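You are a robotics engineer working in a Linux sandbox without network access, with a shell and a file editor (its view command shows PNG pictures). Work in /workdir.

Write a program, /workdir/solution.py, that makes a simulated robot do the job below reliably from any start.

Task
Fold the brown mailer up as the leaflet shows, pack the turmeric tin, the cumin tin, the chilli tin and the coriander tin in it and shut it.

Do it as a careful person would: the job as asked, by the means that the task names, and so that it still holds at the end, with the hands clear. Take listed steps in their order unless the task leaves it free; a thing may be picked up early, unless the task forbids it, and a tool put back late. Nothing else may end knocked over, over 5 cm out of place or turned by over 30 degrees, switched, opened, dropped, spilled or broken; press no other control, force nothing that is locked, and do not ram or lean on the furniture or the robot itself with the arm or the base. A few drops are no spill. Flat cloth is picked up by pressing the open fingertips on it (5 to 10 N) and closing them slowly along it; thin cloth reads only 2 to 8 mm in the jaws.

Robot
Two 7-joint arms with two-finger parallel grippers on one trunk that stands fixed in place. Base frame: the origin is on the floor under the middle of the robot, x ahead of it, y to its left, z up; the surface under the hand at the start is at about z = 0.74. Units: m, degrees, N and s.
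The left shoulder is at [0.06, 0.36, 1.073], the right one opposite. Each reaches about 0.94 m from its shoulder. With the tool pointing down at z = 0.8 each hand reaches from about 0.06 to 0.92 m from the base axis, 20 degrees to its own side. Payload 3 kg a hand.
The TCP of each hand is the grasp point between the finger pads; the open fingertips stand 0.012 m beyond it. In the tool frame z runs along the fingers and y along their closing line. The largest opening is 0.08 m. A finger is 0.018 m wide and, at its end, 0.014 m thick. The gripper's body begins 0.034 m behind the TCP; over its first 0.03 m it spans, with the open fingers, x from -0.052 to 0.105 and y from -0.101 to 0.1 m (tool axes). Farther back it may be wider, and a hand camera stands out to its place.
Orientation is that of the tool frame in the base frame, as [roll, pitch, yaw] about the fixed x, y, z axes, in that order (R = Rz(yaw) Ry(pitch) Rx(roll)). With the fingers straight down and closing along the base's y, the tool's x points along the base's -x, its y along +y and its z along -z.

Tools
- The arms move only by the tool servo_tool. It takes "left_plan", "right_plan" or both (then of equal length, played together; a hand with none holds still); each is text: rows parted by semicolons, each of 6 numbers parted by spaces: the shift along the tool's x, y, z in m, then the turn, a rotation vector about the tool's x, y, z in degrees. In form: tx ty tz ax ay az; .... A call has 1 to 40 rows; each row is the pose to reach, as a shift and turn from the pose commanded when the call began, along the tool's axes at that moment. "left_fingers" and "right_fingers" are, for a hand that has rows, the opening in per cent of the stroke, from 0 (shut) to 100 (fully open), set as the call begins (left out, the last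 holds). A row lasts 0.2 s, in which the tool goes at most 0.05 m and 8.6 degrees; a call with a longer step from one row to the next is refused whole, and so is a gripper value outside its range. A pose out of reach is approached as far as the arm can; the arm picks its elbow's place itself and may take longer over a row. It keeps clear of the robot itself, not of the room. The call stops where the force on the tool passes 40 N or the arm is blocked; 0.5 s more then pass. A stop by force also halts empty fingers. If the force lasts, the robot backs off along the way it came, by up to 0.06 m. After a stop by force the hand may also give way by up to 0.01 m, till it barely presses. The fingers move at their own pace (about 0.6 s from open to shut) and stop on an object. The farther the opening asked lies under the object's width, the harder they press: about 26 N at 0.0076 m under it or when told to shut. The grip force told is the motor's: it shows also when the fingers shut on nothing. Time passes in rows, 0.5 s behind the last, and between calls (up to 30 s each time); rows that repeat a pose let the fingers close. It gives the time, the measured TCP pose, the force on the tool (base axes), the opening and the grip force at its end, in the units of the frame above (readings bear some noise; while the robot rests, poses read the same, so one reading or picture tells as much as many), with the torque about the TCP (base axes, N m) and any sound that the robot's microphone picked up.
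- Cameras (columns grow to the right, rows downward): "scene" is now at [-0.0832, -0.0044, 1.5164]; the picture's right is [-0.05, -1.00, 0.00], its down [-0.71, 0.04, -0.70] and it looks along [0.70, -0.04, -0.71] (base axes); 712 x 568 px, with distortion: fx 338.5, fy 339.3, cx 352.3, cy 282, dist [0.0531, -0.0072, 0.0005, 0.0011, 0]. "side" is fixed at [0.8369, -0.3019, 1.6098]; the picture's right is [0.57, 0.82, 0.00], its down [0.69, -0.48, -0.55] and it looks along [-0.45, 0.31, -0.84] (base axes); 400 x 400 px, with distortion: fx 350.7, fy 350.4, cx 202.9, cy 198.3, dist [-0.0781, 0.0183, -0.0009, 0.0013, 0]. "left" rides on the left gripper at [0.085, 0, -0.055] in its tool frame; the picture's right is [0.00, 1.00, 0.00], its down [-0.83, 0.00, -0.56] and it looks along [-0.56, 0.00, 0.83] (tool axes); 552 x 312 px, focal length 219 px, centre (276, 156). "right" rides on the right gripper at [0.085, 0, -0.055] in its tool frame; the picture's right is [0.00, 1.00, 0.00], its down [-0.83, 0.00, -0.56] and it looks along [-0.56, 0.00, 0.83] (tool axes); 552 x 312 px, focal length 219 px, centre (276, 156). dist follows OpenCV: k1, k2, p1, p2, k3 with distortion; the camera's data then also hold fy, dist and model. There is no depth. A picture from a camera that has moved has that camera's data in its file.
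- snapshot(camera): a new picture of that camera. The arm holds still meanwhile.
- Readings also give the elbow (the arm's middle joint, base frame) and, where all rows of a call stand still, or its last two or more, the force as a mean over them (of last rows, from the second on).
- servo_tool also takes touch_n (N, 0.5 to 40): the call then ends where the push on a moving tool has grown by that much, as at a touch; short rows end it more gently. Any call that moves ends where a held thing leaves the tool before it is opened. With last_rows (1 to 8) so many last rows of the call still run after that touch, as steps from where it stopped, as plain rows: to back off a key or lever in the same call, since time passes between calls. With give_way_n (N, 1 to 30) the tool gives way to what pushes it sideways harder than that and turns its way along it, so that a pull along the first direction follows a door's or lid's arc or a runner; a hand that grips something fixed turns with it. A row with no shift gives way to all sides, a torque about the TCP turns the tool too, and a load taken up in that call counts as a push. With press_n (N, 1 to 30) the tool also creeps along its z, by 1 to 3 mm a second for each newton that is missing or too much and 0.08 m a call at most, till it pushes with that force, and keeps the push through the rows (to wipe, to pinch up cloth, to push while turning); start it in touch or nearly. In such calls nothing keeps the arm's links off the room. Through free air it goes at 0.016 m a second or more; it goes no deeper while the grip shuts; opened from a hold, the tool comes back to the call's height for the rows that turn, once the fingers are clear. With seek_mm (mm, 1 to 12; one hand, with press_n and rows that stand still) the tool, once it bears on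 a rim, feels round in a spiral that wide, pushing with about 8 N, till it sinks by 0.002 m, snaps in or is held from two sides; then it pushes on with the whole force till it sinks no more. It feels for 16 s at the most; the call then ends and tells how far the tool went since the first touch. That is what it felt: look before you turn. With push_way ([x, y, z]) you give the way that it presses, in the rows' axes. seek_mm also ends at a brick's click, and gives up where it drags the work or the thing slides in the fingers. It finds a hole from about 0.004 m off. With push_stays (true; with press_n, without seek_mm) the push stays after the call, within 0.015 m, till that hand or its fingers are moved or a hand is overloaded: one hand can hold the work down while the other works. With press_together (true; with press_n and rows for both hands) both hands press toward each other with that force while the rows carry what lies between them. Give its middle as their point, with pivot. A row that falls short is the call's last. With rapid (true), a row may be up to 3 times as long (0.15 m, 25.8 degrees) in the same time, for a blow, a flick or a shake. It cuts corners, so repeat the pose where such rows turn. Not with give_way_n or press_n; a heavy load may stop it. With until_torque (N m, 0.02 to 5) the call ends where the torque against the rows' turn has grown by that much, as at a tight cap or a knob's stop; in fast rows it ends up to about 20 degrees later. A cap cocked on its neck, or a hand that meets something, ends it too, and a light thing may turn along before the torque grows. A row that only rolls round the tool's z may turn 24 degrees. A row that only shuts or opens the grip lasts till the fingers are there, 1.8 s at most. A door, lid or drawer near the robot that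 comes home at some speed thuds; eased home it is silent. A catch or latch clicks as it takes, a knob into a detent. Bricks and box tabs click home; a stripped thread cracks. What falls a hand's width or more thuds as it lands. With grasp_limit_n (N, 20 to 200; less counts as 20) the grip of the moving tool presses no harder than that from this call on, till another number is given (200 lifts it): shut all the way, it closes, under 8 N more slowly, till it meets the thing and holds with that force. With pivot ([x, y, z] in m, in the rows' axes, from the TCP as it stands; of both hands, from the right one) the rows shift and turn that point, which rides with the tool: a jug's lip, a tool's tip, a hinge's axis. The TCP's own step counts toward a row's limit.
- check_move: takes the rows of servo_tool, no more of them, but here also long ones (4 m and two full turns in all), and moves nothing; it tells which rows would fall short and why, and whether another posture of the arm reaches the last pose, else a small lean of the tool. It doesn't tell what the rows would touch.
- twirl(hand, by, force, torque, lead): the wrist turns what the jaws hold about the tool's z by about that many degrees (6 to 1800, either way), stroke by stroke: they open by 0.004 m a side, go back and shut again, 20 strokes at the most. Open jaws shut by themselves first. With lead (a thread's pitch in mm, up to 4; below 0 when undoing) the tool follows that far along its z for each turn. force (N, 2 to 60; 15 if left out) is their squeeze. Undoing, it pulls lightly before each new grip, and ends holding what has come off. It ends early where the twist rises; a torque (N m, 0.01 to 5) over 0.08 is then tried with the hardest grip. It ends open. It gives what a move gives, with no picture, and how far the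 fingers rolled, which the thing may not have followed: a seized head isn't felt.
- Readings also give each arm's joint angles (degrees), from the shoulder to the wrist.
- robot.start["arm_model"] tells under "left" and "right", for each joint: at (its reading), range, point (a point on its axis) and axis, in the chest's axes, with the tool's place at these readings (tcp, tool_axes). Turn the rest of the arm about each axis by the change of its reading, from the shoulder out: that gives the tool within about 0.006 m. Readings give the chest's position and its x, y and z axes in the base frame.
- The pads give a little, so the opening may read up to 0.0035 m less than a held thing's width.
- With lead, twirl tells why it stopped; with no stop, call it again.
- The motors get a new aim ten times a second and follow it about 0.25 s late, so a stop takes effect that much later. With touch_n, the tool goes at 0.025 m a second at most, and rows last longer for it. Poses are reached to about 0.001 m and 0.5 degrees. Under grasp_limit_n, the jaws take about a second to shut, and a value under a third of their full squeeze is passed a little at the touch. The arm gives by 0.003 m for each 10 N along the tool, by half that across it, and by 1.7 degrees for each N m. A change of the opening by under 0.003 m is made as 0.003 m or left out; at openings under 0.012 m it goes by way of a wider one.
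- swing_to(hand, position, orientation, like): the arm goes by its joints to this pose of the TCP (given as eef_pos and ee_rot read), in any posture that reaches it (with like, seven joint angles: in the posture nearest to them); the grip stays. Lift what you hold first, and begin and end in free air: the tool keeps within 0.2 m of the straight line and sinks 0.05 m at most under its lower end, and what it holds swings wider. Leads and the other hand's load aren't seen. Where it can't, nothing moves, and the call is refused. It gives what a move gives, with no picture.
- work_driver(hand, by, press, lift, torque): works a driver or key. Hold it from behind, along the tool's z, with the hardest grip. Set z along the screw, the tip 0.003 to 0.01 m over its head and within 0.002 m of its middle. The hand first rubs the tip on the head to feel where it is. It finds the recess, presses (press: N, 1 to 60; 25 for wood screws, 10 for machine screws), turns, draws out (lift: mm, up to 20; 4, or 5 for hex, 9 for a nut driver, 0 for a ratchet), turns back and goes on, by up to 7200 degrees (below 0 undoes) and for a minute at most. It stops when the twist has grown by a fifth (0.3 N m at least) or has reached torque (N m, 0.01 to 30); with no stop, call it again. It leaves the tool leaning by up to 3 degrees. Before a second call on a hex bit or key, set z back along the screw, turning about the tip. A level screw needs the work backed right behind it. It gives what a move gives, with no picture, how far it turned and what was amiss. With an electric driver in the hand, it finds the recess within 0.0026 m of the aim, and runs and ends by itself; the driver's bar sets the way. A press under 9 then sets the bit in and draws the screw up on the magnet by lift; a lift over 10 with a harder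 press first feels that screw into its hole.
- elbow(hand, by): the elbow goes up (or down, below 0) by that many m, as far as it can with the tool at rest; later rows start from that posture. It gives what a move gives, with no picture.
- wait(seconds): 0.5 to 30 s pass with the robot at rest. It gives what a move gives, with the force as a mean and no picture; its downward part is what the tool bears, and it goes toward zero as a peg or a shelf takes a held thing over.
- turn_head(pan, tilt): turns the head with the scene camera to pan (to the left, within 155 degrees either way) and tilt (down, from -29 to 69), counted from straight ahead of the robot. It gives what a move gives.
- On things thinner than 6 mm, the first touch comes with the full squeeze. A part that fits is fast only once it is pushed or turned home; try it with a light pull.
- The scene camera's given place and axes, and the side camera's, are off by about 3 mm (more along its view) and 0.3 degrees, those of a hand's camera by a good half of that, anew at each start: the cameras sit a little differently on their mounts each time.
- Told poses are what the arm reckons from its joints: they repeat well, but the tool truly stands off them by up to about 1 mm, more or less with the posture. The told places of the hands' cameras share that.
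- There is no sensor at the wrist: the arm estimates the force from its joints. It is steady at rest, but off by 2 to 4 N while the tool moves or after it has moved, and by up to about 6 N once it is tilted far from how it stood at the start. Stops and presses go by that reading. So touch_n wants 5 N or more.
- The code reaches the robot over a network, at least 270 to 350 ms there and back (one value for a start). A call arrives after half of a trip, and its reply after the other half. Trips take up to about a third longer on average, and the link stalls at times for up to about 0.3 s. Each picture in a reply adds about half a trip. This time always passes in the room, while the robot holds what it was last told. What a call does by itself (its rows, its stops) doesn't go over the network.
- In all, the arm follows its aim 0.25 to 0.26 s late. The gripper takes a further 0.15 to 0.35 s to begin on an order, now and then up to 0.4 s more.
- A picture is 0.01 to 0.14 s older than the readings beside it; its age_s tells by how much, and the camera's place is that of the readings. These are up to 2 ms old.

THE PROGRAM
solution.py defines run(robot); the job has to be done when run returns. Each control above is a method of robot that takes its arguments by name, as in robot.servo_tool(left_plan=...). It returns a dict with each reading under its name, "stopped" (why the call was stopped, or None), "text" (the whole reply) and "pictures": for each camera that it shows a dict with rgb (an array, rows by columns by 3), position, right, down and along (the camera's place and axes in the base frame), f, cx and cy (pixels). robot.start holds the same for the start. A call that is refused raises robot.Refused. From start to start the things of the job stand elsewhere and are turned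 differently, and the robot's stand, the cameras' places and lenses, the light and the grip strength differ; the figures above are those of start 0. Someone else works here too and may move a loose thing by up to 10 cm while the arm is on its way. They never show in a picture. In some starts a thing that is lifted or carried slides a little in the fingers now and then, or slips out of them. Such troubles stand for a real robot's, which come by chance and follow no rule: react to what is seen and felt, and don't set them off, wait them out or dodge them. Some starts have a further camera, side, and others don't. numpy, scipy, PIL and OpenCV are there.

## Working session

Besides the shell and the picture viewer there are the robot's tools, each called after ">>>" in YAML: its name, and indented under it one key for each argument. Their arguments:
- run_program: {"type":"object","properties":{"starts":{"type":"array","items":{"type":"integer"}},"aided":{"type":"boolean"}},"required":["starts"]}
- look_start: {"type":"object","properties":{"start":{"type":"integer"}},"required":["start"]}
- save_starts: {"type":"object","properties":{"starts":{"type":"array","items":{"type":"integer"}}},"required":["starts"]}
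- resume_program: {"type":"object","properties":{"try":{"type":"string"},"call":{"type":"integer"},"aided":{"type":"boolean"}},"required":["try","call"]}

Start 0 reads:
time: 0.0
left_eef_pos: [0.5948, 0.3386, 1.0479]
left_ee_rot: [-180.0, 0.0, -179.9]
left_force: [0.0, 0.0, 0.0]
left_wrist_torque: [0.0, 0.0, 0.0]
left_width: 0.0801
left_finger_force: 0.1
left_joint angles: [2.5, -0.7, -0.2, 123.0, 0.0, 57.7, 2.4]
left_elbow: [0.138, 0.3571, 1.39]
right_eef_pos: [0.6356, -0.2188, 1.0362]
right_ee_rot: [-180.0, 0.0, -180.0]
right_force: [0.0, 0.0, 0.0]
right_wrist_torque: [0.0, 0.0, 0.0]
right_width: 0.0801
right_finger_force: 0.1
right_joint angles: [9.1, 9.5, 4.9, 111.7, -0.9, 58.8, 14.5]
right_elbow: [0.1901, -0.332, 1.3709]
chest position: [-0.0, -0.0, 1.073]
chest axes: [[1.0, 0.0, 0.0], [0.0, 1.0, 0.0], [0.0, 0.0, 1.0]]
head pan, tilt: [-3.1, 45.4]
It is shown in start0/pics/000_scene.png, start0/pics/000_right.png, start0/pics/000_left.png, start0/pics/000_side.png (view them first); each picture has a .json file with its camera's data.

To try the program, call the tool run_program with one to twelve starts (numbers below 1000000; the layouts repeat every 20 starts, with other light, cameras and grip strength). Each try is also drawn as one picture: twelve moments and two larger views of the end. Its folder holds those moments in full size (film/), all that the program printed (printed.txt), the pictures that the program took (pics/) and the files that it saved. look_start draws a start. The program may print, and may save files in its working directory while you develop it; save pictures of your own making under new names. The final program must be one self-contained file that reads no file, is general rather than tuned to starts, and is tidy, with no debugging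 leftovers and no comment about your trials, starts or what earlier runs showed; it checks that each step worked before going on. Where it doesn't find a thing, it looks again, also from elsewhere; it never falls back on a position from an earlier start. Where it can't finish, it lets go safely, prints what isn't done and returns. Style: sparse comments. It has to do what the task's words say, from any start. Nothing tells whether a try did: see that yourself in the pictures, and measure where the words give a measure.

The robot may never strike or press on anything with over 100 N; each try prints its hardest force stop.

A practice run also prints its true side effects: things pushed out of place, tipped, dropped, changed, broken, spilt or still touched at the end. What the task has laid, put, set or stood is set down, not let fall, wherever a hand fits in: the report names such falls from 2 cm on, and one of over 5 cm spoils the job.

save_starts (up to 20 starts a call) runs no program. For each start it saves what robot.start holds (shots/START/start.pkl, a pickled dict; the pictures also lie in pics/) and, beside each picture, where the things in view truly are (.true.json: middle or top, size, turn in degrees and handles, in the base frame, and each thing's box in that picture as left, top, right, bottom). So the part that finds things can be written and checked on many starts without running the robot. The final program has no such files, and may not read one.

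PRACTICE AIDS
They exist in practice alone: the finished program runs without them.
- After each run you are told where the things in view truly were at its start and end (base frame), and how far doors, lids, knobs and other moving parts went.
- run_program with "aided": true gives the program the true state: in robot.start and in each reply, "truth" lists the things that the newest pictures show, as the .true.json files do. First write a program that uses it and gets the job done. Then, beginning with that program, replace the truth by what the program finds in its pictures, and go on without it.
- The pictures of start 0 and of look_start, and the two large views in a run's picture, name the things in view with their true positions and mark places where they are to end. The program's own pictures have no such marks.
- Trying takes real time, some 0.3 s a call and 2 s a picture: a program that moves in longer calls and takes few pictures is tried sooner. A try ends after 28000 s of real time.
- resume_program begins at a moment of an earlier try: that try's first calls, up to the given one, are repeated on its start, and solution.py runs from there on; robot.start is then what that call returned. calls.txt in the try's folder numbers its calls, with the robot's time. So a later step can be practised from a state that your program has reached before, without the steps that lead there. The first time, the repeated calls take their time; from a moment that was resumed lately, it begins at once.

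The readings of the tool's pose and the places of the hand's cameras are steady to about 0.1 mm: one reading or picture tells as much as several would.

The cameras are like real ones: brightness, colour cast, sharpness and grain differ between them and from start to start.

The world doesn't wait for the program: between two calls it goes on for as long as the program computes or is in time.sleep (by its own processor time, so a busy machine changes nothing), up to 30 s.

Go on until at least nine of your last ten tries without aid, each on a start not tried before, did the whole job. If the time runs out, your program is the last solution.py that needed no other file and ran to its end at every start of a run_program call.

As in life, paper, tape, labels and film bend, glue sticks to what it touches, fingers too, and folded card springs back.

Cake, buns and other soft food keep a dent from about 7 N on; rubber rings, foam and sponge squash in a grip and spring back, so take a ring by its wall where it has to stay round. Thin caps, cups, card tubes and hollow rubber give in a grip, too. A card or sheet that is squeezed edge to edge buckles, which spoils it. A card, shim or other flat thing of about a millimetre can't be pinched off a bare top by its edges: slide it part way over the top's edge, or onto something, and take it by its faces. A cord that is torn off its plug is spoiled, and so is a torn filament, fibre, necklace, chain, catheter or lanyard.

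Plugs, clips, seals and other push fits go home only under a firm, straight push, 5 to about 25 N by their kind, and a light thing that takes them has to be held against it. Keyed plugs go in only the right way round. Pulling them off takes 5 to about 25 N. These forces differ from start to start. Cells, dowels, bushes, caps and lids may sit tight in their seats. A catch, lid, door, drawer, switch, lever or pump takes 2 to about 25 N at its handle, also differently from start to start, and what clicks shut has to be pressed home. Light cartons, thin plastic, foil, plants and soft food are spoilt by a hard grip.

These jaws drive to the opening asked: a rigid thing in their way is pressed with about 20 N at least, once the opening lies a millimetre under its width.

```bash
cd /workdir; ls -laR . | head -50; nproc; free -g; python3 -c "import cv2, scipy, numpy; print(cv2.__version__, scipy.__version__, numpy.__version__)"
```

```text
.:
total 16
drwxr-xr-x  4 agent agent 4096 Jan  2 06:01 .
drwxr-xr-x 22 root  root  4096 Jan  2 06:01 ..
drwxr-xr-x  2 agent agent 4096 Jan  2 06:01 pics
drwxr-xr-x  3 agent agent 4096 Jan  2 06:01 start0

./pics:
total 8
drwxr-xr-x 2 agent agent 4096 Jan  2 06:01 .
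drwxr-xr-x 4 agent agent 4096 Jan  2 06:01 ..

./start0:
total 12
drwxr-xr-x 3 agent agent 4096 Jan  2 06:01 .
drwxr-xr-x 4 agent agent 4096 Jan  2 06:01 ..
drwxr-xr-x 2 agent agent 4096 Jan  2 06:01 pics

./start0/pics:
total 1356
drwxr-xr-x 2 agent agent   4096 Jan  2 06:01 .
drwxr-xr-x 3 agent agent   4096 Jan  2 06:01 ..
-rw-r--r-- 1 agent agent    192 Jan  1  1970 000_left.json
-rw-r--r-- 1 agent agent 286259 Jan  1  1970 000_left.png
-rw-r--r-- 1 agent agent    194 Jan  1  1970 000_right.json
-rw-r--r-- 1 agent agent 208778 Jan  1  1970 000_right.png
-rw-r--r-- 1 agent agent    279 Jan  1  1970 000_scene.json
-rw-r--r-- 1 agent agent 557865 Jan  1  1970 000_scene.png
-rw-r--r-- 1 agent agent    275 Jan  1  1970 000_side.json
-rw-r--r-- 1 agent agent 305631 Jan  1  1970 000_side.png
2
               total        used        free      shared  buff/cache   available
Mem:               3           0           3           0           0           3
Swap:              0           0           0
4.12.0 1.16.1 2.3.5
```

View /workdir/start0/pics/000_scene.png

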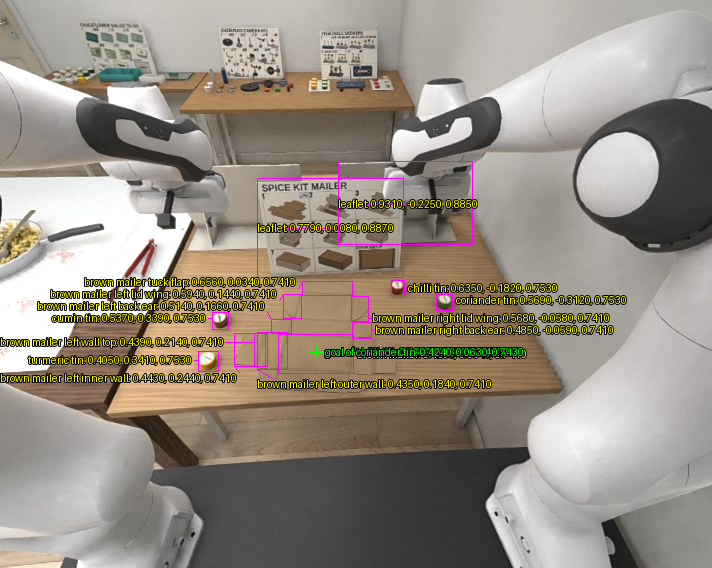

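View /workdir/start0/pics/000_right.png

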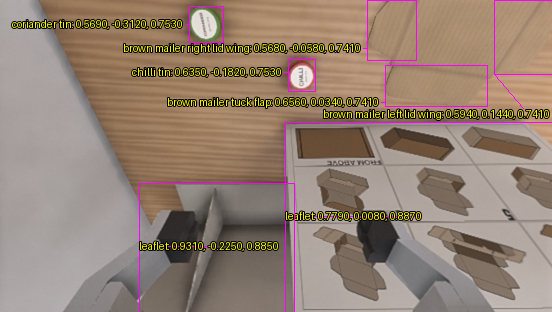

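View /workdir/start0/pics/000_left.png

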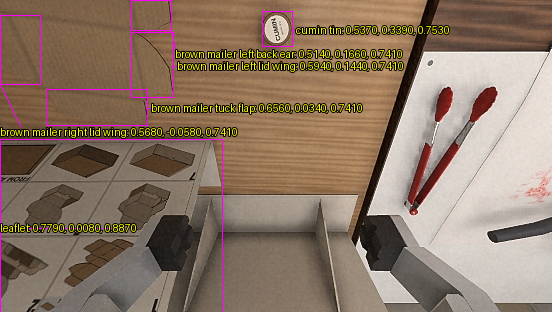

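View /workdir/start0/pics/000_side.png

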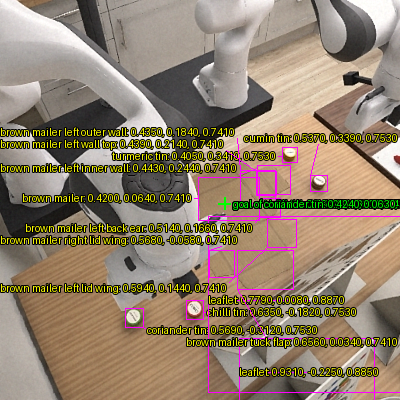

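>>> save_starts:
  starts: [0,1,2,3,4,5,6,7,8,9,10,11,12,13,14,15,16,17,18,19]

```text
shots/0: start.pkl, pics/000_scene.true.json, pics/000_right.true.json, pics/000_left.true.json, pics/000_side.true.json
shots/1: start.pkl, pics/000_scene.true.json, pics/000_right.true.json, pics/000_left.true.json, pics/000_side.true.json
shots/2: start.pkl, pics/000_scene.true.json, pics/000_right.true.json, pics/000_left.true.json, pics/000_side.true.json
shots/3: start.pkl, pics/000_scene.true.json, pics/000_right.true.json, pics/000_left.true.json, pics/000_side.true.json
shots/4: start.pkl, pics/000_scene.true.json, pics/000_right.true.json, pics/000_left.true.json, pics/000_side.true.json
shots/5: start.pkl, pics/000_scene.true.json, pics/000_right.true.json, pics/000_left.true.json, pics/000_side.true.json
shots/6: start.pkl, pics/000_scene.true.json, pics/000_right.true.json, pics/000_left.true.json, pics/000_side.true.json
shots/7: start.pkl, pics/000_scene.true.json, pics/000_right.true.json, pics/000_left.true.json, pics/000_side.true.json
shots/8: start.pkl, pics/000_scene.true.json, pics/000_right.true.json, pics/000_left.true.json, pics/000_side.true.json
shots/9: start.pkl, pics/000_scene.true.json, pics/000_right.true.json, pics/000_left.true.json, pics/000_side.true.json
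shots/10: start.pkl, pics/000_scene.true.json, pics/000_right.true.json, pics/000_left.true.json, pics/000_side.true.json
shots/11: start.pkl, pics/000_scene.true.json, pics/000_right.true.json, pics/000_left.true.json, pics/000_side.true.json
shots/12: start.pkl, pics/000_scene.true.json, pics/000_right.true.json, pics/000_left.true.json, pics/000_side.true.json
shots/13: start.pkl, pics/000_scene.true.json, pics/000_right.true.json, pics/000_left.true.json, pics/000_side.true.json
shots/14: start.pkl, pics/000_scene.true.json, pics/000_right.true.json, pics/000_left.true.json, pics/000_side.true.json
shots/15: start.pkl, pics/000_scene.true.json, pics/000_right.true.json, pics/000_left.true.json, pics/000_side.true.json
shots/16: start.pkl, pics/000_scene.true.json, pics/000_right.true.json, pics/000_left.true.json, pics/000_side.true.json
shots/17: start.pkl, pics/000_scene.true.json, pics/000_right.true.json, pics/000_left.true.json, pics/000_side.true.json
shots/18: start.pkl, pics/000_scene.true.json, pics/000_right.true.json, pics/000_left.true.json, pics/000_side.true.json
shots/19: start.pkl, pics/000_scene.true.json, pics/000_right.true.json, pics/000_left.true.json, pics/000_side.true.json
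```

```bash
cd /workdir; cat start0/pics/*.json; ls -R shots | head -40
```

```text
{"position": [0.5098, 0.339, 1.1025], "right": [-0.0004, 1.0, -0.0002], "down": [0.8261, 0.0004, 0.5635], "along": [0.5635, 0.0, -0.8261], "f": 218.8, "cx": 276.0, "cy": 156.0, "age_s": 0.039}{"position": [0.551, -0.22, 1.0914], "right": [0.0014, 1.0, 0.0007], "down": [0.8259, -0.0016, 0.5638], "along": [0.5638, -0.0003, -0.8259], "f": 218.8, "cx": 276.0, "cy": 156.0, "age_s": 0.047}{"position": [-0.0832, -0.0044, 1.5164], "right": [-0.0542, -0.9985, 0.0], "down": [-0.7113, 0.0386, -0.7019], "along": [0.7008, -0.0381, -0.7123], "f": 338.5, "cx": 352.3, "cy": 282.0, "fy": 339.3, "dist": [0.0531, -0.0072, 0.0005, 0.0011, 0], "model": "radial", "age_s": 0.021}{"position": [0.8369, -0.3019, 1.6098], "right": [0.573, 0.8196, 0.0], "down": [0.687, -0.4803, -0.5453], "along": [-0.4469, 0.3125, -0.8382], "f": 350.7, "cx": 202.9, "cy": 198.3, "fy": 350.4, "dist": [-0.0781, 0.0183, -0.0009, 0.0013, 0], "model": "radial", "age_s": 0.085}shots:
0
1
10
11
12
13
14
15
16
17
18
19
2
3
4
5
6
7
8
9

shots/0:
pics
start.pkl

shots/0/pics:
000_left.json
000_left.png
000_left.true.json
000_right.json
000_right.png
000_right.true.json
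000_scene.json
000_scene.png
000_scene.true.json
000_side.json
000_side.png
000_side.true.json
```

```bash
cd /workdir; cat shots/0/pics/000_scene.true.json; echo; python3 -c "
import pickle
s=pickle.load(open('shots/0/start.pkl','rb'))
for k,v in s.items():
    if k!='pictures': print(k,':',v)
for k,v in s['pictures'].items(): print(k,{a:(b if a!='rgb' else b.shape) for a,b in v.items()})
"
python3 -c "
import cv2
im=cv2.imread('shots/0/pics/000_scene.png')
cv2.imwrite('pics/a.png',cv2.resize(im[160:420,170:490],None,fx=4,fy=4,interpolation=cv2.INTER_CUBIC))
"
```

```text
{"time_s": 0.0, "things": [{"name": "brown mailer", "centre": [0.42, 0.064, 0.741], "size": [0.186, 0.108, 0.003], "yaw": -97.0, "tilt": 0, "foot_top_z": [0.74, 0.743], "box": [278, 334, 353, 373]}, {"name": "turmeric tin", "centre": [0.405, 0.341, 0.753], "size": [0.04, 0.04, 0.026], "yaw": -118.0, "tilt": 0, "foot_top_z": [0.74, 0.766], "box": [198, 351, 218, 371]}, {"name": "brown mailer inside", "top": [0.424, 0.063, 0.743], "size": [0.142, 0.081], "yaw": -97.0}, {"name": "cumin tin", "centre": [0.537, 0.339, 0.753], "size": [0.04, 0.04, 0.026], "yaw": -164.0, "tilt": 0, "foot_top_z": [0.74, 0.766], "box": [212, 312, 228, 329]}, {"name": "chilli tin", "centre": [0.635, -0.182, 0.753], "size": [0.04, 0.04, 0.026], "yaw": -173.0, "tilt": 0, "foot_top_z": [0.74, 0.766], "box": [391, 280, 404, 295]}, {"name": "coriander tin", "centre": [0.569, -0.312, 0.753], "size": [0.04, 0.04, 0.026], "yaw": -176.0, "tilt": 0, "foot_top_z": [0.74, 0.766], "box": [436, 294, 452, 310]}, {"name": "leaflet", "centre": [0.779, 0.008, 0.887], "size": [0.42, 0.121, 0.295], "yaw": -89.0, "tilt": 0, "foot_top_z": [0.74, 1.035], "box": [257, 178, 403, 277]}, {"name": "brown mailer right lid wing", "centre": [0.568, -0.058,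 0.741], "handles": [[0.577, -0.077, 0.741]], "moves": "turns", "axis": [-0.99, 0.13, 0.0], "pivot": [0.568, -0.038, 0.741], "now": 0.0, "shut_open": [90.0, 0.0], "box": [351, 296, 368, 321]}, {"name": "brown mailer left inner wall", "centre": [0.443, 0.244, 0.741], "handles": [[0.445, 0.263, 0.741]], "moves": "turns", "axis": [0.99, -0.13, 0.0], "pivot": [0.44, 0.217, 0.741], "now": 0.0, "shut_open": [90.0, 0.0], "box": [234, 333, 265, 366]}, {"name": "brown mailer left back ear", "centre": [0.514, 0.166, 0.741], "handles": [[0.512, 0.185, 0.741]], "moves": "turns", "axis": [0.99, -0.13, 0.0], "pivot": [0.513, 0.142, 0.741], "now": 0.0, "shut_open": [90.0, 0.0], "box": [271, 319, 291, 333]}, {"name": "brown mailer left lid wing", "centre": [0.594, 0.144, 0.741], "handles": [[0.607, 0.161, 0.741]], "moves": "turns", "axis": [0.99, -0.13, 0.0], "pivot": [0.589, 0.125, 0.741], "now": 0.0, "shut_open": [90.0, 0.0], "box": [283, 294, 301, 318]}, {"name": "leaflet", "centre": [0.931, -0.225, 0.885], "size": [0.42, 0.136, 0.29], "yaw": 90.0, "tilt": 0, "foot_top_z": [0.74, 1.03], "box": [338, 161, 472, 244]}, {"name": "brown mailer left wall top", "centre": [0.439, 0.214, 0.741], "moves": "turns", "axis": [0.99, -0.13, 0.0], "pivot": [0.439, 0.211, 0.741], "now": 0.0, "shut_open": [90.0, 0.0], "box": [254, 333, 267, 366]}, {"name": "brown mailer right back ear", "centre": [0.485, -0.059, 0.741], "handles": [[0.479, -0.077, 0.741]], "moves": "turns", "axis": [-0.99, 0.13, 0.0], "pivot": [0.491, -0.036, 0.741], "now": 0.0, "shut_open": [90.0, 0.0], "box": [352, 322, 371, 338]}, {"name": "brown mailer left outer wall", "centre": [0.435, 0.184, 0.741], "moves": "turns", "axis": [0.99, -0.13, 0.0], "pivot": [0.432, 0.156, 0.741], "now": -0.0, "shut_open": [90.0, 0.0], "box": [257,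 332, 287, 369]}, {"name": "brown mailer tuck flap", "centre": [0.656, 0.034, 0.741], "handles": [[0.672, 0.032, 0.741]], "moves": "turns", "axis": [-0.13, -0.99, 0.0], "pivot": [0.632, 0.037, 0.741], "now": -0.0, "shut_open": [90.0, 0.0], "box": [302, 281, 352, 295]}]}
stopped : None
text : time: 0.0
left_eef_pos: [0.5948, 0.3386, 1.0479]
left_ee_rot: [-180.0, 0.0, -179.9]
left_force: [0.0, 0.0, 0.0]
left_wrist_torque: [0.0, 0.0, 0.0]
left_width: 0.0801
left_finger_force: 0.1
left_joint angles: [2.5, -0.7, -0.2, 123.0, 0.0, 57.7, 2.4]
left_elbow: [0.138, 0.3571, 1.39]
right_eef_pos: [0.6356, -0.2188, 1.0362]
right_ee_rot: [-180.0, 0.0, -180.0]
right_force: [0.0, 0.0, 0.0]
right_wrist_torque: [0.0, 0.0, 0.0]
right_width: 0.0801
right_finger_force: 0.1
right_joint angles: [9.1, 9.5, 4.9, 111.7, -0.9, 58.8, 14.5]
right_elbow: [0.1901, -0.332, 1.3709]
chest position: [-0.0, -0.0, 1.073]
chest axes: [[1.0, 0.0, 0.0], [0.0, 1.0, 0.0], [0.0, 0.0, 1.0]]
head pan, tilt: [-3.1, 45.4]
time : 0.0
left_eef_pos : [0.5948, 0.3386, 1.0479]
left_ee_rot : [-180.0, 0.0, -179.9]
left_force : [0.0, 0.0, 0.0]
left_wrist_torque : [0.0, 0.0, 0.0]
left_width : 0.0801
left_finger_force : 0.1
left_joint angles : [2.5, -0.7, -0.2, 123.0, 0.0, 57.7, 2.4]
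left_elbow : [0.138, 0.3571, 1.39]
right_eef_pos : [0.6356, -0.2188, 1.0362]
right_ee_rot : [-180.0, 0.0, -180.0]
right_force : [0.0, 0.0, 0.0]
right_wrist_torque : [0.0, 0.0, 0.0]
right_width : 0.0801
right_finger_force : 0.1
right_joint angles : [9.1, 9.5, 4.9, 111.7, -0.9, 58.8, 14.5]
right_elbow : [0.1901, -0.332, 1.3709]
chest position : [-0.0, -0.0, 1.073]
chest axes : [[1.0, 0.0, 0.0], [0.0, 1.0, 0.0], [0.0, 0.0, 1.0]]
head pan, tilt : [-3.1, 45.4]
arm_model : {'left': {'at': [2.47, -0.74, -0.19, 123.03, 0.02, 57.69, 2.35], 'range': [[-164.0, 164.0], [-99.0, 99.0], [-164.0, 164.0], [6.0, 174.0], [-164.0, 164.0], [-33.0, 179.0], [-209.0, 119.0]], 'point': [[0.06, 0.36, 0.0], [0.06, 0.36, 0.0], [0.0559, 0.3602, 0.316], [0.1384, 0.3569, 0.317], [0.5068, 0.3423, 0.1816], [0.5068, 0.3423, 0.1816], [0.5947, 0.3388, 0.0747]], 'axis': [[0.0, 0.0, -1.0], [0.043, 0.9991, 0.0], [0.0129, -0.0006, -0.9999], [0.0397, 0.9992, 0.0], [-0.8447, 0.0335, 0.5342], [0.0395, 0.9992, -0.0003], [-0.0003, 0.0003, 1.0]], 'slides': [False, False, False, False, False, False, False], 'tcp': [0.5947, 0.3387, -0.0253], 'tool_axes': [[-1.0, -0.0016, -0.0003], [-0.0016, 1.0, -0.0003], [0.0003, -0.0003, -1.0]]}, 'right': {'at': [9.12, 9.5, 4.9, 111.69, -0.92, 58.82, 14.46], 'range': [[-164.0, 164.0], [-99.0, 99.0], [-164.0, 164.0], [6.0, 174.0], [-164.0, 164.0], [-33.0, 179.0], [-209.0, 119.0]], 'point': [[0.06, -0.36, 0.0], [0.06, -0.36, 0.0], [0.1115, -0.3517, 0.3117], [0.1904, -0.3319, 0.2981], [0.5503, -0.2406, 0.17], [0.5503, -0.2406, 0.17], [0.6356, -0.2186, 0.0631]], 'axis': [[0.0, 0.0, 1.0], [-0.1585, 0.9874, 0.0], [0.163, 0.0262, 0.9863], [-0.2412, 0.9704, 0.0141], [0.8287, 0.2135, -0.5173], [-0.2493, 0.9684, 0.0004], [0.0003, 0.0005, -1.0]], 'slides': [False, False, False, False, False, False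, False], 'tcp': [0.6356, -0.2186, -0.0369], 'tool_axes': [[-1.0, 0.0004, -0.0003], [0.0004, 1.0, 0.0005], [0.0003, 0.0005, -1.0]]}}
scene {'position': array([-0.0832, -0.0044,  1.5164]), 'right': array([-0.0542, -0.9985,  0.    ]), 'down': array([-0.7113,  0.0386, -0.7019]), 'along': array([ 0.7008, -0.0381, -0.7123]), 'f': 338.5, 'cx': 352.3, 'cy': 282.0, 'fy': 339.3, 'dist': array([ 0.0531, -0.0072,  0.0005,  0.0011,  0.    ]), 'model': 'radial', 'age_s': 0.021, 'rgb': (568, 712, 3)}
right {'position': array([ 0.551 , -0.22  ,  1.0914]), 'right': array([1.4e-03, 1.0e+00, 7.0e-04]), 'down': array([ 0.8259, -0.0016,  0.5638]), 'along': array([ 5.638e-01, -3.000e-04, -8.259e-01]), 'f': 218.8, 'cx': 276.0, 'cy': 156.0, 'age_s': 0.047, 'rgb': (312, 552, 3)}
left {'position': array([0.5098, 0.339 , 1.1025]), 'right': array([-4.e-04,  1.e+00, -2.e-04]), 'down': array([8.261e-01, 4.000e-04, 5.635e-01]), 'along': array([ 0.5635,  0.    , -0.8261]), 'f': 218.8, 'cx': 276.0, 'cy': 156.0, 'age_s': 0.039, 'rgb': (312, 552, 3)}
side {'position': array([ 0.8369, -0.3019,  1.6098]), 'right': array([0.573 , 0.8196, 0.    ]), 'down': array([ 0.687 , -0.4803, -0.5453]), 'along': array([-0.4469,  0.3125, -0.8382]), 'f': 350.7, 'cx': 202.9, 'cy': 198.3, 'fy': 350.4, 'dist': array([-0.0781,  0.0183, -0.0009,  0.0013,  0.    ]), 'model': 'radial', 'age_s': 0.085, 'rgb': (400, 400, 3)}
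```

View /workdir/pics/a.png

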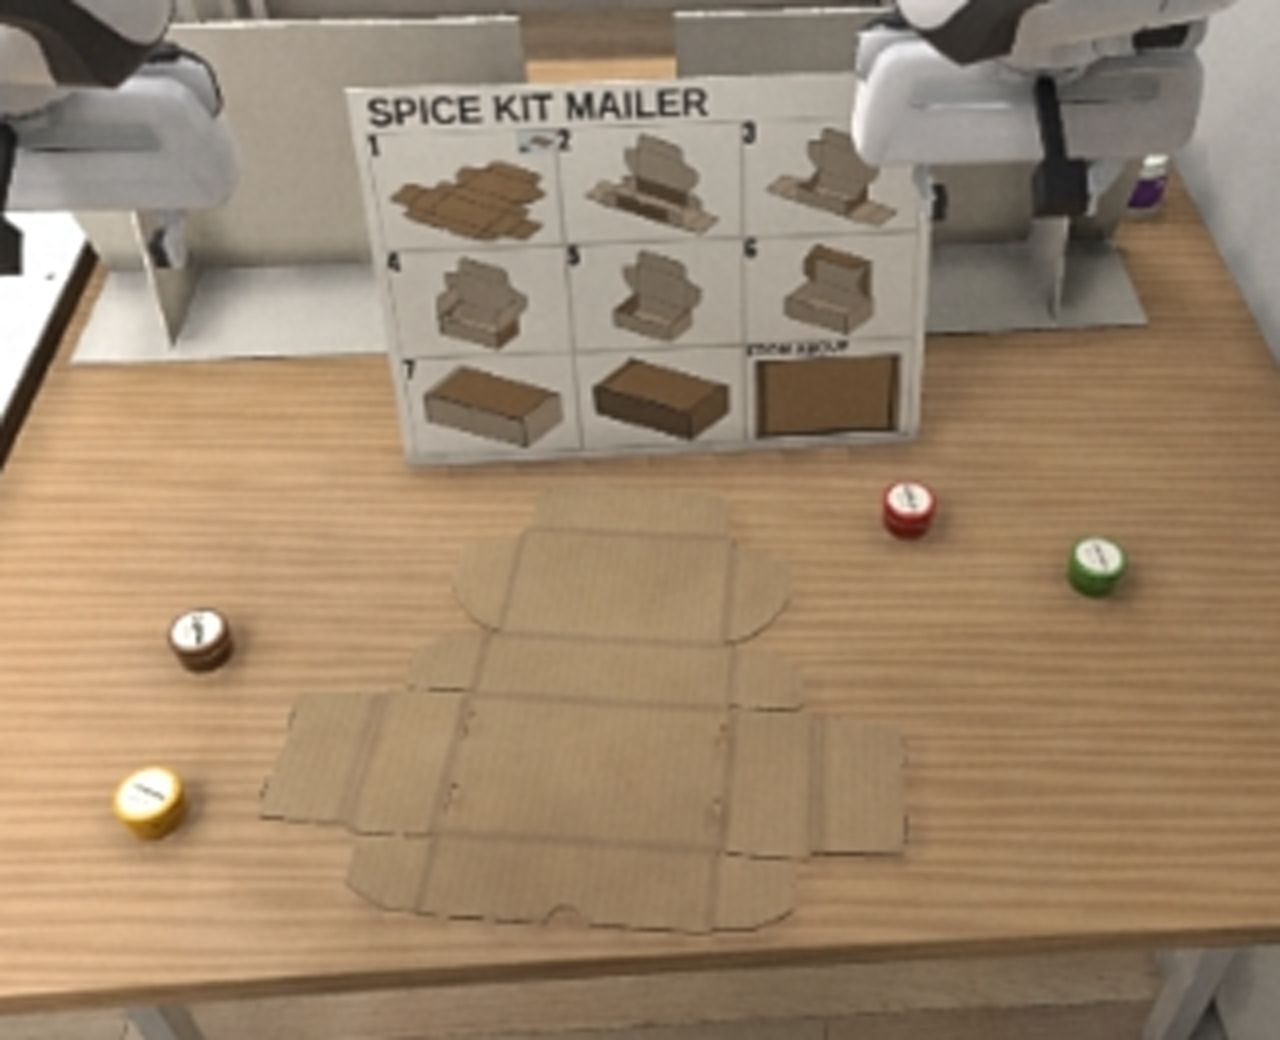

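```bash
cd /workdir; python3 -c "
import cv2,numpy as np
for k in range(2):
    ims=[]
    for s in range(k*10,k*10+10):
        im=cv2.imread(f'shots/{s}/pics/000_scene.png')
        im=cv2.resize(im[120:480,110:590],None,fx=1.1,fy=1.1)
        cv2.putText(im,str(s),(5,25),0,0.9,(0,0,255),2)
        ims.append(im)
    ims+= [np.zeros_like(im)]*2
    cv2.imwrite(f'pics/all{k}.png',np.vstack([np.hstack(ims[i*3:i*3+3]) for i in range(4)]))
"
python3 - <<'E'
import json,glob,pickle
for s in range(20):
    th={}
    for f in glob.glob(f'/workdir/shots/{s}/pics/*.true.json'):
        for t in json.load(open(f))['things']:
            th[t['name']+(str(t['centre']) if t['name']=='leaflet' else '')]=t
    st=pickle.load(open(f'/workdir/shots/{s}/start.pkl','rb'))
    print(s,list(st['pictures']),st['head pan, tilt'],st['chest position'])
    for n,t in th.items():
        if 'moves' not in t: print('   ',t['name'],t.get('centre',t.get('top')),t.get('size'),t.get('yaw'))
E
```

```text
0 ['scene', 'right', 'left', 'side'] [-3.1, 45.4] [-0.0, -0.0, 1.073]
    brown mailer [0.42, 0.064, 0.741] [0.186, 0.108, 0.003] -97.0
    turmeric tin [0.405, 0.341, 0.753] [0.04, 0.04, 0.026] -118.0
    brown mailer inside [0.424, 0.063, 0.743] [0.142, 0.081] -97.0
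    cumin tin [0.537, 0.339, 0.753] [0.04, 0.04, 0.026] -164.0
    chilli tin [0.635, -0.182, 0.753] [0.04, 0.04, 0.026] -173.0
    coriander tin [0.569, -0.312, 0.753] [0.04, 0.04, 0.026] -176.0
    leaflet [0.779, 0.008, 0.887] [0.42, 0.121, 0.295] -89.0
    leaflet [0.931, -0.225, 0.885] [0.42, 0.136, 0.29] 90.0
1 ['scene', 'right', 'left', 'side'] [-6.9, 50.0] [0.0001, -0.0, 1.073]
    brown mailer [0.427, -0.111, 0.741] [0.186, 0.108, 0.003] -103.0
    turmeric tin [0.488, 0.155, 0.753] [0.04, 0.04, 0.026] -29.0
    brown mailer inside [0.431, -0.112, 0.743] [0.142, 0.081] -103.0
    cumin tin [0.599, 0.285, 0.753] [0.04, 0.04, 0.026] -70.0
    chilli tin [0.505, -0.33, 0.753] [0.04, 0.04, 0.026] 70.0
    coriander tin [0.74, -0.344, 0.753] [0.04, 0.04, 0.026] -21.0
    leaflet [0.784, -0.07, 0.887] [0.42, 0.121, 0.295] -90.0
    leaflet [0.931, 0.215, 0.885] [0.42, 0.136, 0.29] 90.0
2 ['scene', 'right', 'left', 'side'] [0.8, 50.6] [0.0, -0.0001, 1.073]
    brown mailer [0.437, -0.029, 0.741] [0.186, 0.108, 0.003] -69.0
    turmeric tin [0.637, 0.194, 0.753] [0.04, 0.04, 0.026] -175.0
    brown mailer inside [0.441, -0.028, 0.743] [0.142, 0.081] -69.0
    cumin tin [0.678, 0.317, 0.753] [0.04, 0.04, 0.026] -153.0
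    chilli tin [0.443, -0.312, 0.753] [0.04, 0.04, 0.026] -141.0
    coriander tin [0.567, -0.273, 0.753] [0.04, 0.04, 0.026] 99.0
3 ['scene', 'right', 'left', 'side'] [-0.8, 51.6] [-0.0001, 0.0, 1.073]
    brown mailer [0.397, 0.011, 0.741] [0.186, 0.108, 0.003] -87.0
    turmeric tin [0.555, 0.264, 0.753] [0.04, 0.04, 0.026] 118.0
    brown mailer inside [0.401, 0.011, 0.743] [0.142, 0.081] -87.0
    cumin tin [0.665, 0.342, 0.753] [0.04, 0.04, 0.026] -86.0
    chilli tin [0.583, -0.301, 0.753] [0.04, 0.04, 0.026] -149.0
    coriander tin [0.676, -0.28, 0.753] [0.04, 0.04, 0.026] -151.0
4 ['scene', 'right', 'left', 'side'] [0.3, 53.5] [-0.0001, -0.0001, 1.0731]
    brown mailer [0.402, 0.088, 0.741] [0.186, 0.108, 0.003] -113.0
    turmeric tin [0.572, 0.368, 0.753] [0.04, 0.04, 0.026] -122.0
    brown mailer inside [0.406, 0.086, 0.743] [0.142, 0.081] -113.0
    cumin tin [0.619, 0.251, 0.753] [0.04, 0.04, 0.026] -28.0
    chilli tin [0.557, -0.293, 0.753] [0.04, 0.04, 0.026] 26.0
    coriander tin [0.582, -0.162, 0.753] [0.04, 0.04, 0.026] 177.0
5 ['scene', 'right', 'left', 'side'] [-4.1, 48.9] [0.0001, -0.0001, 1.073]
    brown mailer [0.503, -0.003, 0.741] [0.186, 0.108, 0.003] -68.0
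    turmeric tin [0.523, 0.265, 0.753] [0.04, 0.04, 0.026] -58.0
    brown mailer inside [0.507, -0.001, 0.743] [0.142, 0.081] -68.0
    cumin tin [0.729, 0.2, 0.753] [0.04, 0.04, 0.026] -92.0
    chilli tin [0.509, -0.302, 0.753] [0.04, 0.04, 0.026] -46.0
    coriander tin [0.701, -0.25, 0.753] [0.04, 0.04, 0.026] 69.0
6 ['scene', 'right', 'left', 'side'] [4.9, 62.3] [0.0001, 0.0, 1.0731]
    brown mailer [0.38, -0.076, 0.741] [0.186, 0.108, 0.003] -113.0
    turmeric tin [0.514, 0.264, 0.753] [0.04, 0.04, 0.026] -75.0
    brown mailer inside [0.384, -0.078, 0.743] [0.142, 0.081] -113.0
    cumin tin [0.578, 0.197, 0.753] [0.04, 0.04, 0.026] -108.0
    chilli tin [0.354, -0.324, 0.753] [0.04, 0.04, 0.026] -56.0
    coriander tin [0.632, -0.281, 0.753] [0.04, 0.04, 0.026] -102.0
7 ['scene', 'right', 'left', 'side'] [5.8, 48.8] [-0.0002, 0.0, 1.0731]
    brown mailer [0.484, 0.061, 0.741] [0.186, 0.108, 0.003] -93.0
    turmeric tin [0.588, 0.27, 0.753] [0.04, 0.04, 0.026] -65.0
    brown mailer inside [0.488, 0.061, 0.743] [0.142, 0.081] -93.0
    cumin tin [0.7, 0.245, 0.753] [0.04, 0.04, 0.026] -164.0
    chilli tin [0.582, -0.232, 0.753] [0.04, 0.04, 0.026] -159.0
    coriander tin [0.658, -0.208, 0.753] [0.04, 0.04, 0.026] 52.0
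8 ['scene', 'right', 'left', 'side'] [0.4, 55.0] [0.0001, 0.0, 1.0732]
    brown mailer [0.36, -0.059, 0.741] [0.186, 0.108, 0.003] -74.0
    turmeric tin [0.498, 0.28, 0.753] [0.04, 0.04, 0.026] 157.0
    brown mailer inside [0.363, -0.058, 0.743] [0.142, 0.081] -74.0
    cumin tin [0.472, 0.191, 0.753] [0.04, 0.04, 0.026] 104.0
    chilli tin [0.506, -0.215, 0.753] [0.04, 0.04, 0.026] -12.0
    coriander tin [0.645, -0.335, 0.753] [0.04, 0.04, 0.026] -128.0
    leaflet [0.735, -0.014, 0.887] [0.42, 0.121, 0.295] -89.0
9 ['scene', 'right', 'left', 'side'] [0.0, 53.2] [-0.0, 0.0002, 1.073]
    brown mailer [0.376, -0.033, 0.741] [0.186, 0.108, 0.003] -93.0
    turmeric tin [0.501, 0.253, 0.753] [0.04, 0.04, 0.026] 15.0
    brown mailer inside [0.38, -0.033, 0.743] [0.142, 0.081] -93.0
    cumin tin [0.441, 0.323, 0.753] [0.04, 0.04, 0.026] -22.0
    chilli tin [0.611, -0.28, 0.753] [0.04, 0.04, 0.026] 93.0
    coriander tin [0.36, -0.298, 0.753] [0.04, 0.04, 0.026] 11.0
    leaflet [0.724, -0.015, 0.887] [0.42, 0.121, 0.295] -89.0
    leaflet [0.881, 0.265, 0.885] [0.42, 0.136, 0.29] 90.0
10 ['scene', 'right', 'left', 'side'] [-3.9, 51.1] [-0.0002, 0.0003, 1.073]
    brown mailer [0.447, -0.077, 0.741] [0.186, 0.108, 0.003] -100.0
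    turmeric tin [0.622, 0.212, 0.753] [0.04, 0.04, 0.026] 113.0
    brown mailer inside [0.451, -0.078, 0.743] [0.142, 0.081] -100.0
    cumin tin [0.631, 0.131, 0.753] [0.04, 0.04, 0.026] -14.0
    chilli tin [0.653, -0.272, 0.753] [0.04, 0.04, 0.026] -138.0
    coriander tin [0.449, -0.352, 0.753] [0.04, 0.04, 0.026] 64.0
    leaflet [0.78, -0.044, 0.887] [0.42, 0.121, 0.295] -89.0
11 ['scene', 'right', 'left', 'side'] [2.4, 48.3] [0.0001, -0.0001, 1.0729]
    brown mailer [0.473, -0.011, 0.741] [0.186, 0.108, 0.003] -60.0
    turmeric tin [0.737, 0.305, 0.753] [0.04, 0.04, 0.026] -41.0
    brown mailer inside [0.477, -0.009, 0.743] [0.142, 0.081] -60.0
    cumin tin [0.549, 0.295, 0.753] [0.04, 0.04, 0.026] 20.0
    chilli tin [0.649, -0.249, 0.753] [0.04, 0.04, 0.026] -123.0
    coriander tin [0.805, -0.264, 0.753] [0.04, 0.04, 0.026] 152.0
12 ['scene', 'right', 'left', 'side'] [-8.4, 47.5] [0.0001, 0.0, 1.073]
    brown mailer [0.498, -0.035, 0.741] [0.186, 0.108, 0.003] -61.0
    turmeric tin [0.598, 0.22, 0.753] [0.04, 0.04, 0.026] -164.0
    brown mailer inside [0.501, -0.033, 0.743] [0.142, 0.081] -61.0
    cumin tin [0.841, 0.101, 0.753] [0.04, 0.04, 0.026] 56.0
    chilli tin [0.662, -0.299, 0.753] [0.04, 0.04, 0.026] 16.0
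    coriander tin [0.601, -0.416, 0.753] [0.04, 0.04, 0.026] -143.0
    leaflet [0.821, -0.172, 0.887] [0.42, 0.121, 0.295] -91.0
13 ['scene', 'right', 'left', 'side'] [-10.3, 52.1] [0.0, -0.0, 1.073]
    brown mailer [0.426, -0.087, 0.741] [0.186, 0.108, 0.003] -125.0
    turmeric tin [0.568, 0.143, 0.753] [0.04, 0.04, 0.026] -4.0
    brown mailer inside [0.429, -0.089, 0.743] [0.142, 0.081] -125.0
    cumin tin [0.67, 0.136, 0.753] [0.04, 0.04, 0.026] -57.0
    chilli tin [0.516, -0.339, 0.753] [0.04, 0.04, 0.026] 29.0
    coriander tin [0.674, -0.277, 0.753] [0.04, 0.04, 0.026] 81.0
    leaflet [0.779, -0.019, 0.887] [0.42, 0.121, 0.295] -91.0
14 ['scene', 'right', 'left', 'side'] [1.4, 48.9] [0.0, -0.0, 1.073]
    brown mailer [0.527, -0.041, 0.741] [0.186, 0.108, 0.003] -57.0
    turmeric tin [0.537, 0.24, 0.753] [0.04, 0.04, 0.026] 30.0
    brown mailer inside [0.53, -0.039, 0.743] [0.142, 0.081] -57.0
    cumin tin [0.659, 0.309, 0.753] [0.04, 0.04, 0.026] -20.0
    chilli tin [0.621, -0.297, 0.753] [0.04, 0.04, 0.026] 39.0
    coriander tin [0.72, -0.326, 0.753] [0.04, 0.04, 0.026] 82.0
15 ['scene', 'right', 'left', 'side'] [8.9, 51.4] [0.0002, 0.0, 1.0731]
    brown mailer [0.424, 0.042, 0.741] [0.186, 0.108, 0.003] -82.0
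    turmeric tin [0.655, 0.269, 0.753] [0.04, 0.04, 0.026] -169.0
    brown mailer inside [0.428, 0.043, 0.743] [0.142, 0.081] -82.0
    cumin tin [0.573, 0.291, 0.753] [0.04, 0.04, 0.026] 130.0
    chilli tin [0.648, -0.103, 0.753] [0.04, 0.04, 0.026] -71.0
    coriander tin [0.599, -0.198, 0.753] [0.04, 0.04, 0.026] 24.0
    leaflet [0.785, -0.057, 0.887] [0.42, 0.121, 0.295] -90.0
16 ['scene', 'right', 'left', 'side'] [-3.2, 47.2] [-0.0001, 0.0, 1.073]
    brown mailer [0.543, -0.066, 0.741] [0.186, 0.108, 0.003] -85.0
    turmeric tin [0.774, 0.264, 0.753] [0.04, 0.04, 0.026] -173.0
    brown mailer inside [0.547, -0.066, 0.743] [0.142, 0.081] -85.0
    cumin tin [0.598, 0.202, 0.753] [0.04, 0.04, 0.026] 79.0
    chilli tin [0.719, -0.32, 0.753] [0.04, 0.04, 0.026] 66.0
    coriander tin [0.746, -0.246, 0.753] [0.04, 0.04, 0.026] -160.0
17 ['scene', 'right', 'left', 'side'] [-1.2, 49.2] [-0.0001, -0.0001, 1.0729]
    brown mailer [0.524, 0.019, 0.741] [0.186, 0.108, 0.003] -108.0
    turmeric tin [0.673, 0.254, 0.753] [0.04, 0.04, 0.026] 128.0
    brown mailer inside [0.528, 0.017, 0.743] [0.142, 0.081] -108.0
    cumin tin [0.575, 0.276, 0.753] [0.04, 0.04, 0.026] -94.0
    chilli tin [0.643, -0.388, 0.753] [0.04, 0.04, 0.026] 46.0
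    coriander tin [0.73, -0.247, 0.753] [0.04, 0.04, 0.026] 169.0
18 ['scene', 'right', 'left', 'side'] [-2.5, 50.1] [-0.0, 0.0002, 1.073]
    brown mailer [0.39, 0.014, 0.741] [0.186, 0.108, 0.003] -75.0
    turmeric tin [0.429, 0.283, 0.753] [0.04, 0.04, 0.026] 12.0
    brown mailer inside [0.394, 0.015, 0.743] [0.142, 0.081] -75.0
    cumin tin [0.633, 0.307, 0.753] [0.04, 0.04, 0.026] -92.0
    chilli tin [0.594, -0.28, 0.753] [0.04, 0.04, 0.026] -126.0
    coriander tin [0.793, -0.223, 0.753] [0.04, 0.04, 0.026] 109.0
    leaflet [0.778, 0.041, 0.887] [0.42, 0.121, 0.295] -88.0
19 ['scene', 'right', 'left', 'side'] [-5.5, 51.7] [-0.0001, 0.0, 1.073]
    brown mailer [0.416, -0.037, 0.741] [0.186, 0.108, 0.003] -126.0
    turmeric tin [0.387, 0.164, 0.753] [0.04, 0.04, 0.026] 139.0
    brown mailer inside [0.419, -0.039, 0.743] [0.142, 0.081] -126.0
    cumin tin [0.578, 0.22, 0.753] [0.04, 0.04, 0.026] 170.0
    chilli tin [0.685, -0.366, 0.753] [0.04, 0.04, 0.026] 124.0
    coriander tin [0.529, -0.316, 0.753] [0.04, 0.04, 0.026] -81.0
    leaflet [0.78, -0.053, 0.887] [0.42, 0.121, 0.295] -91.0
```

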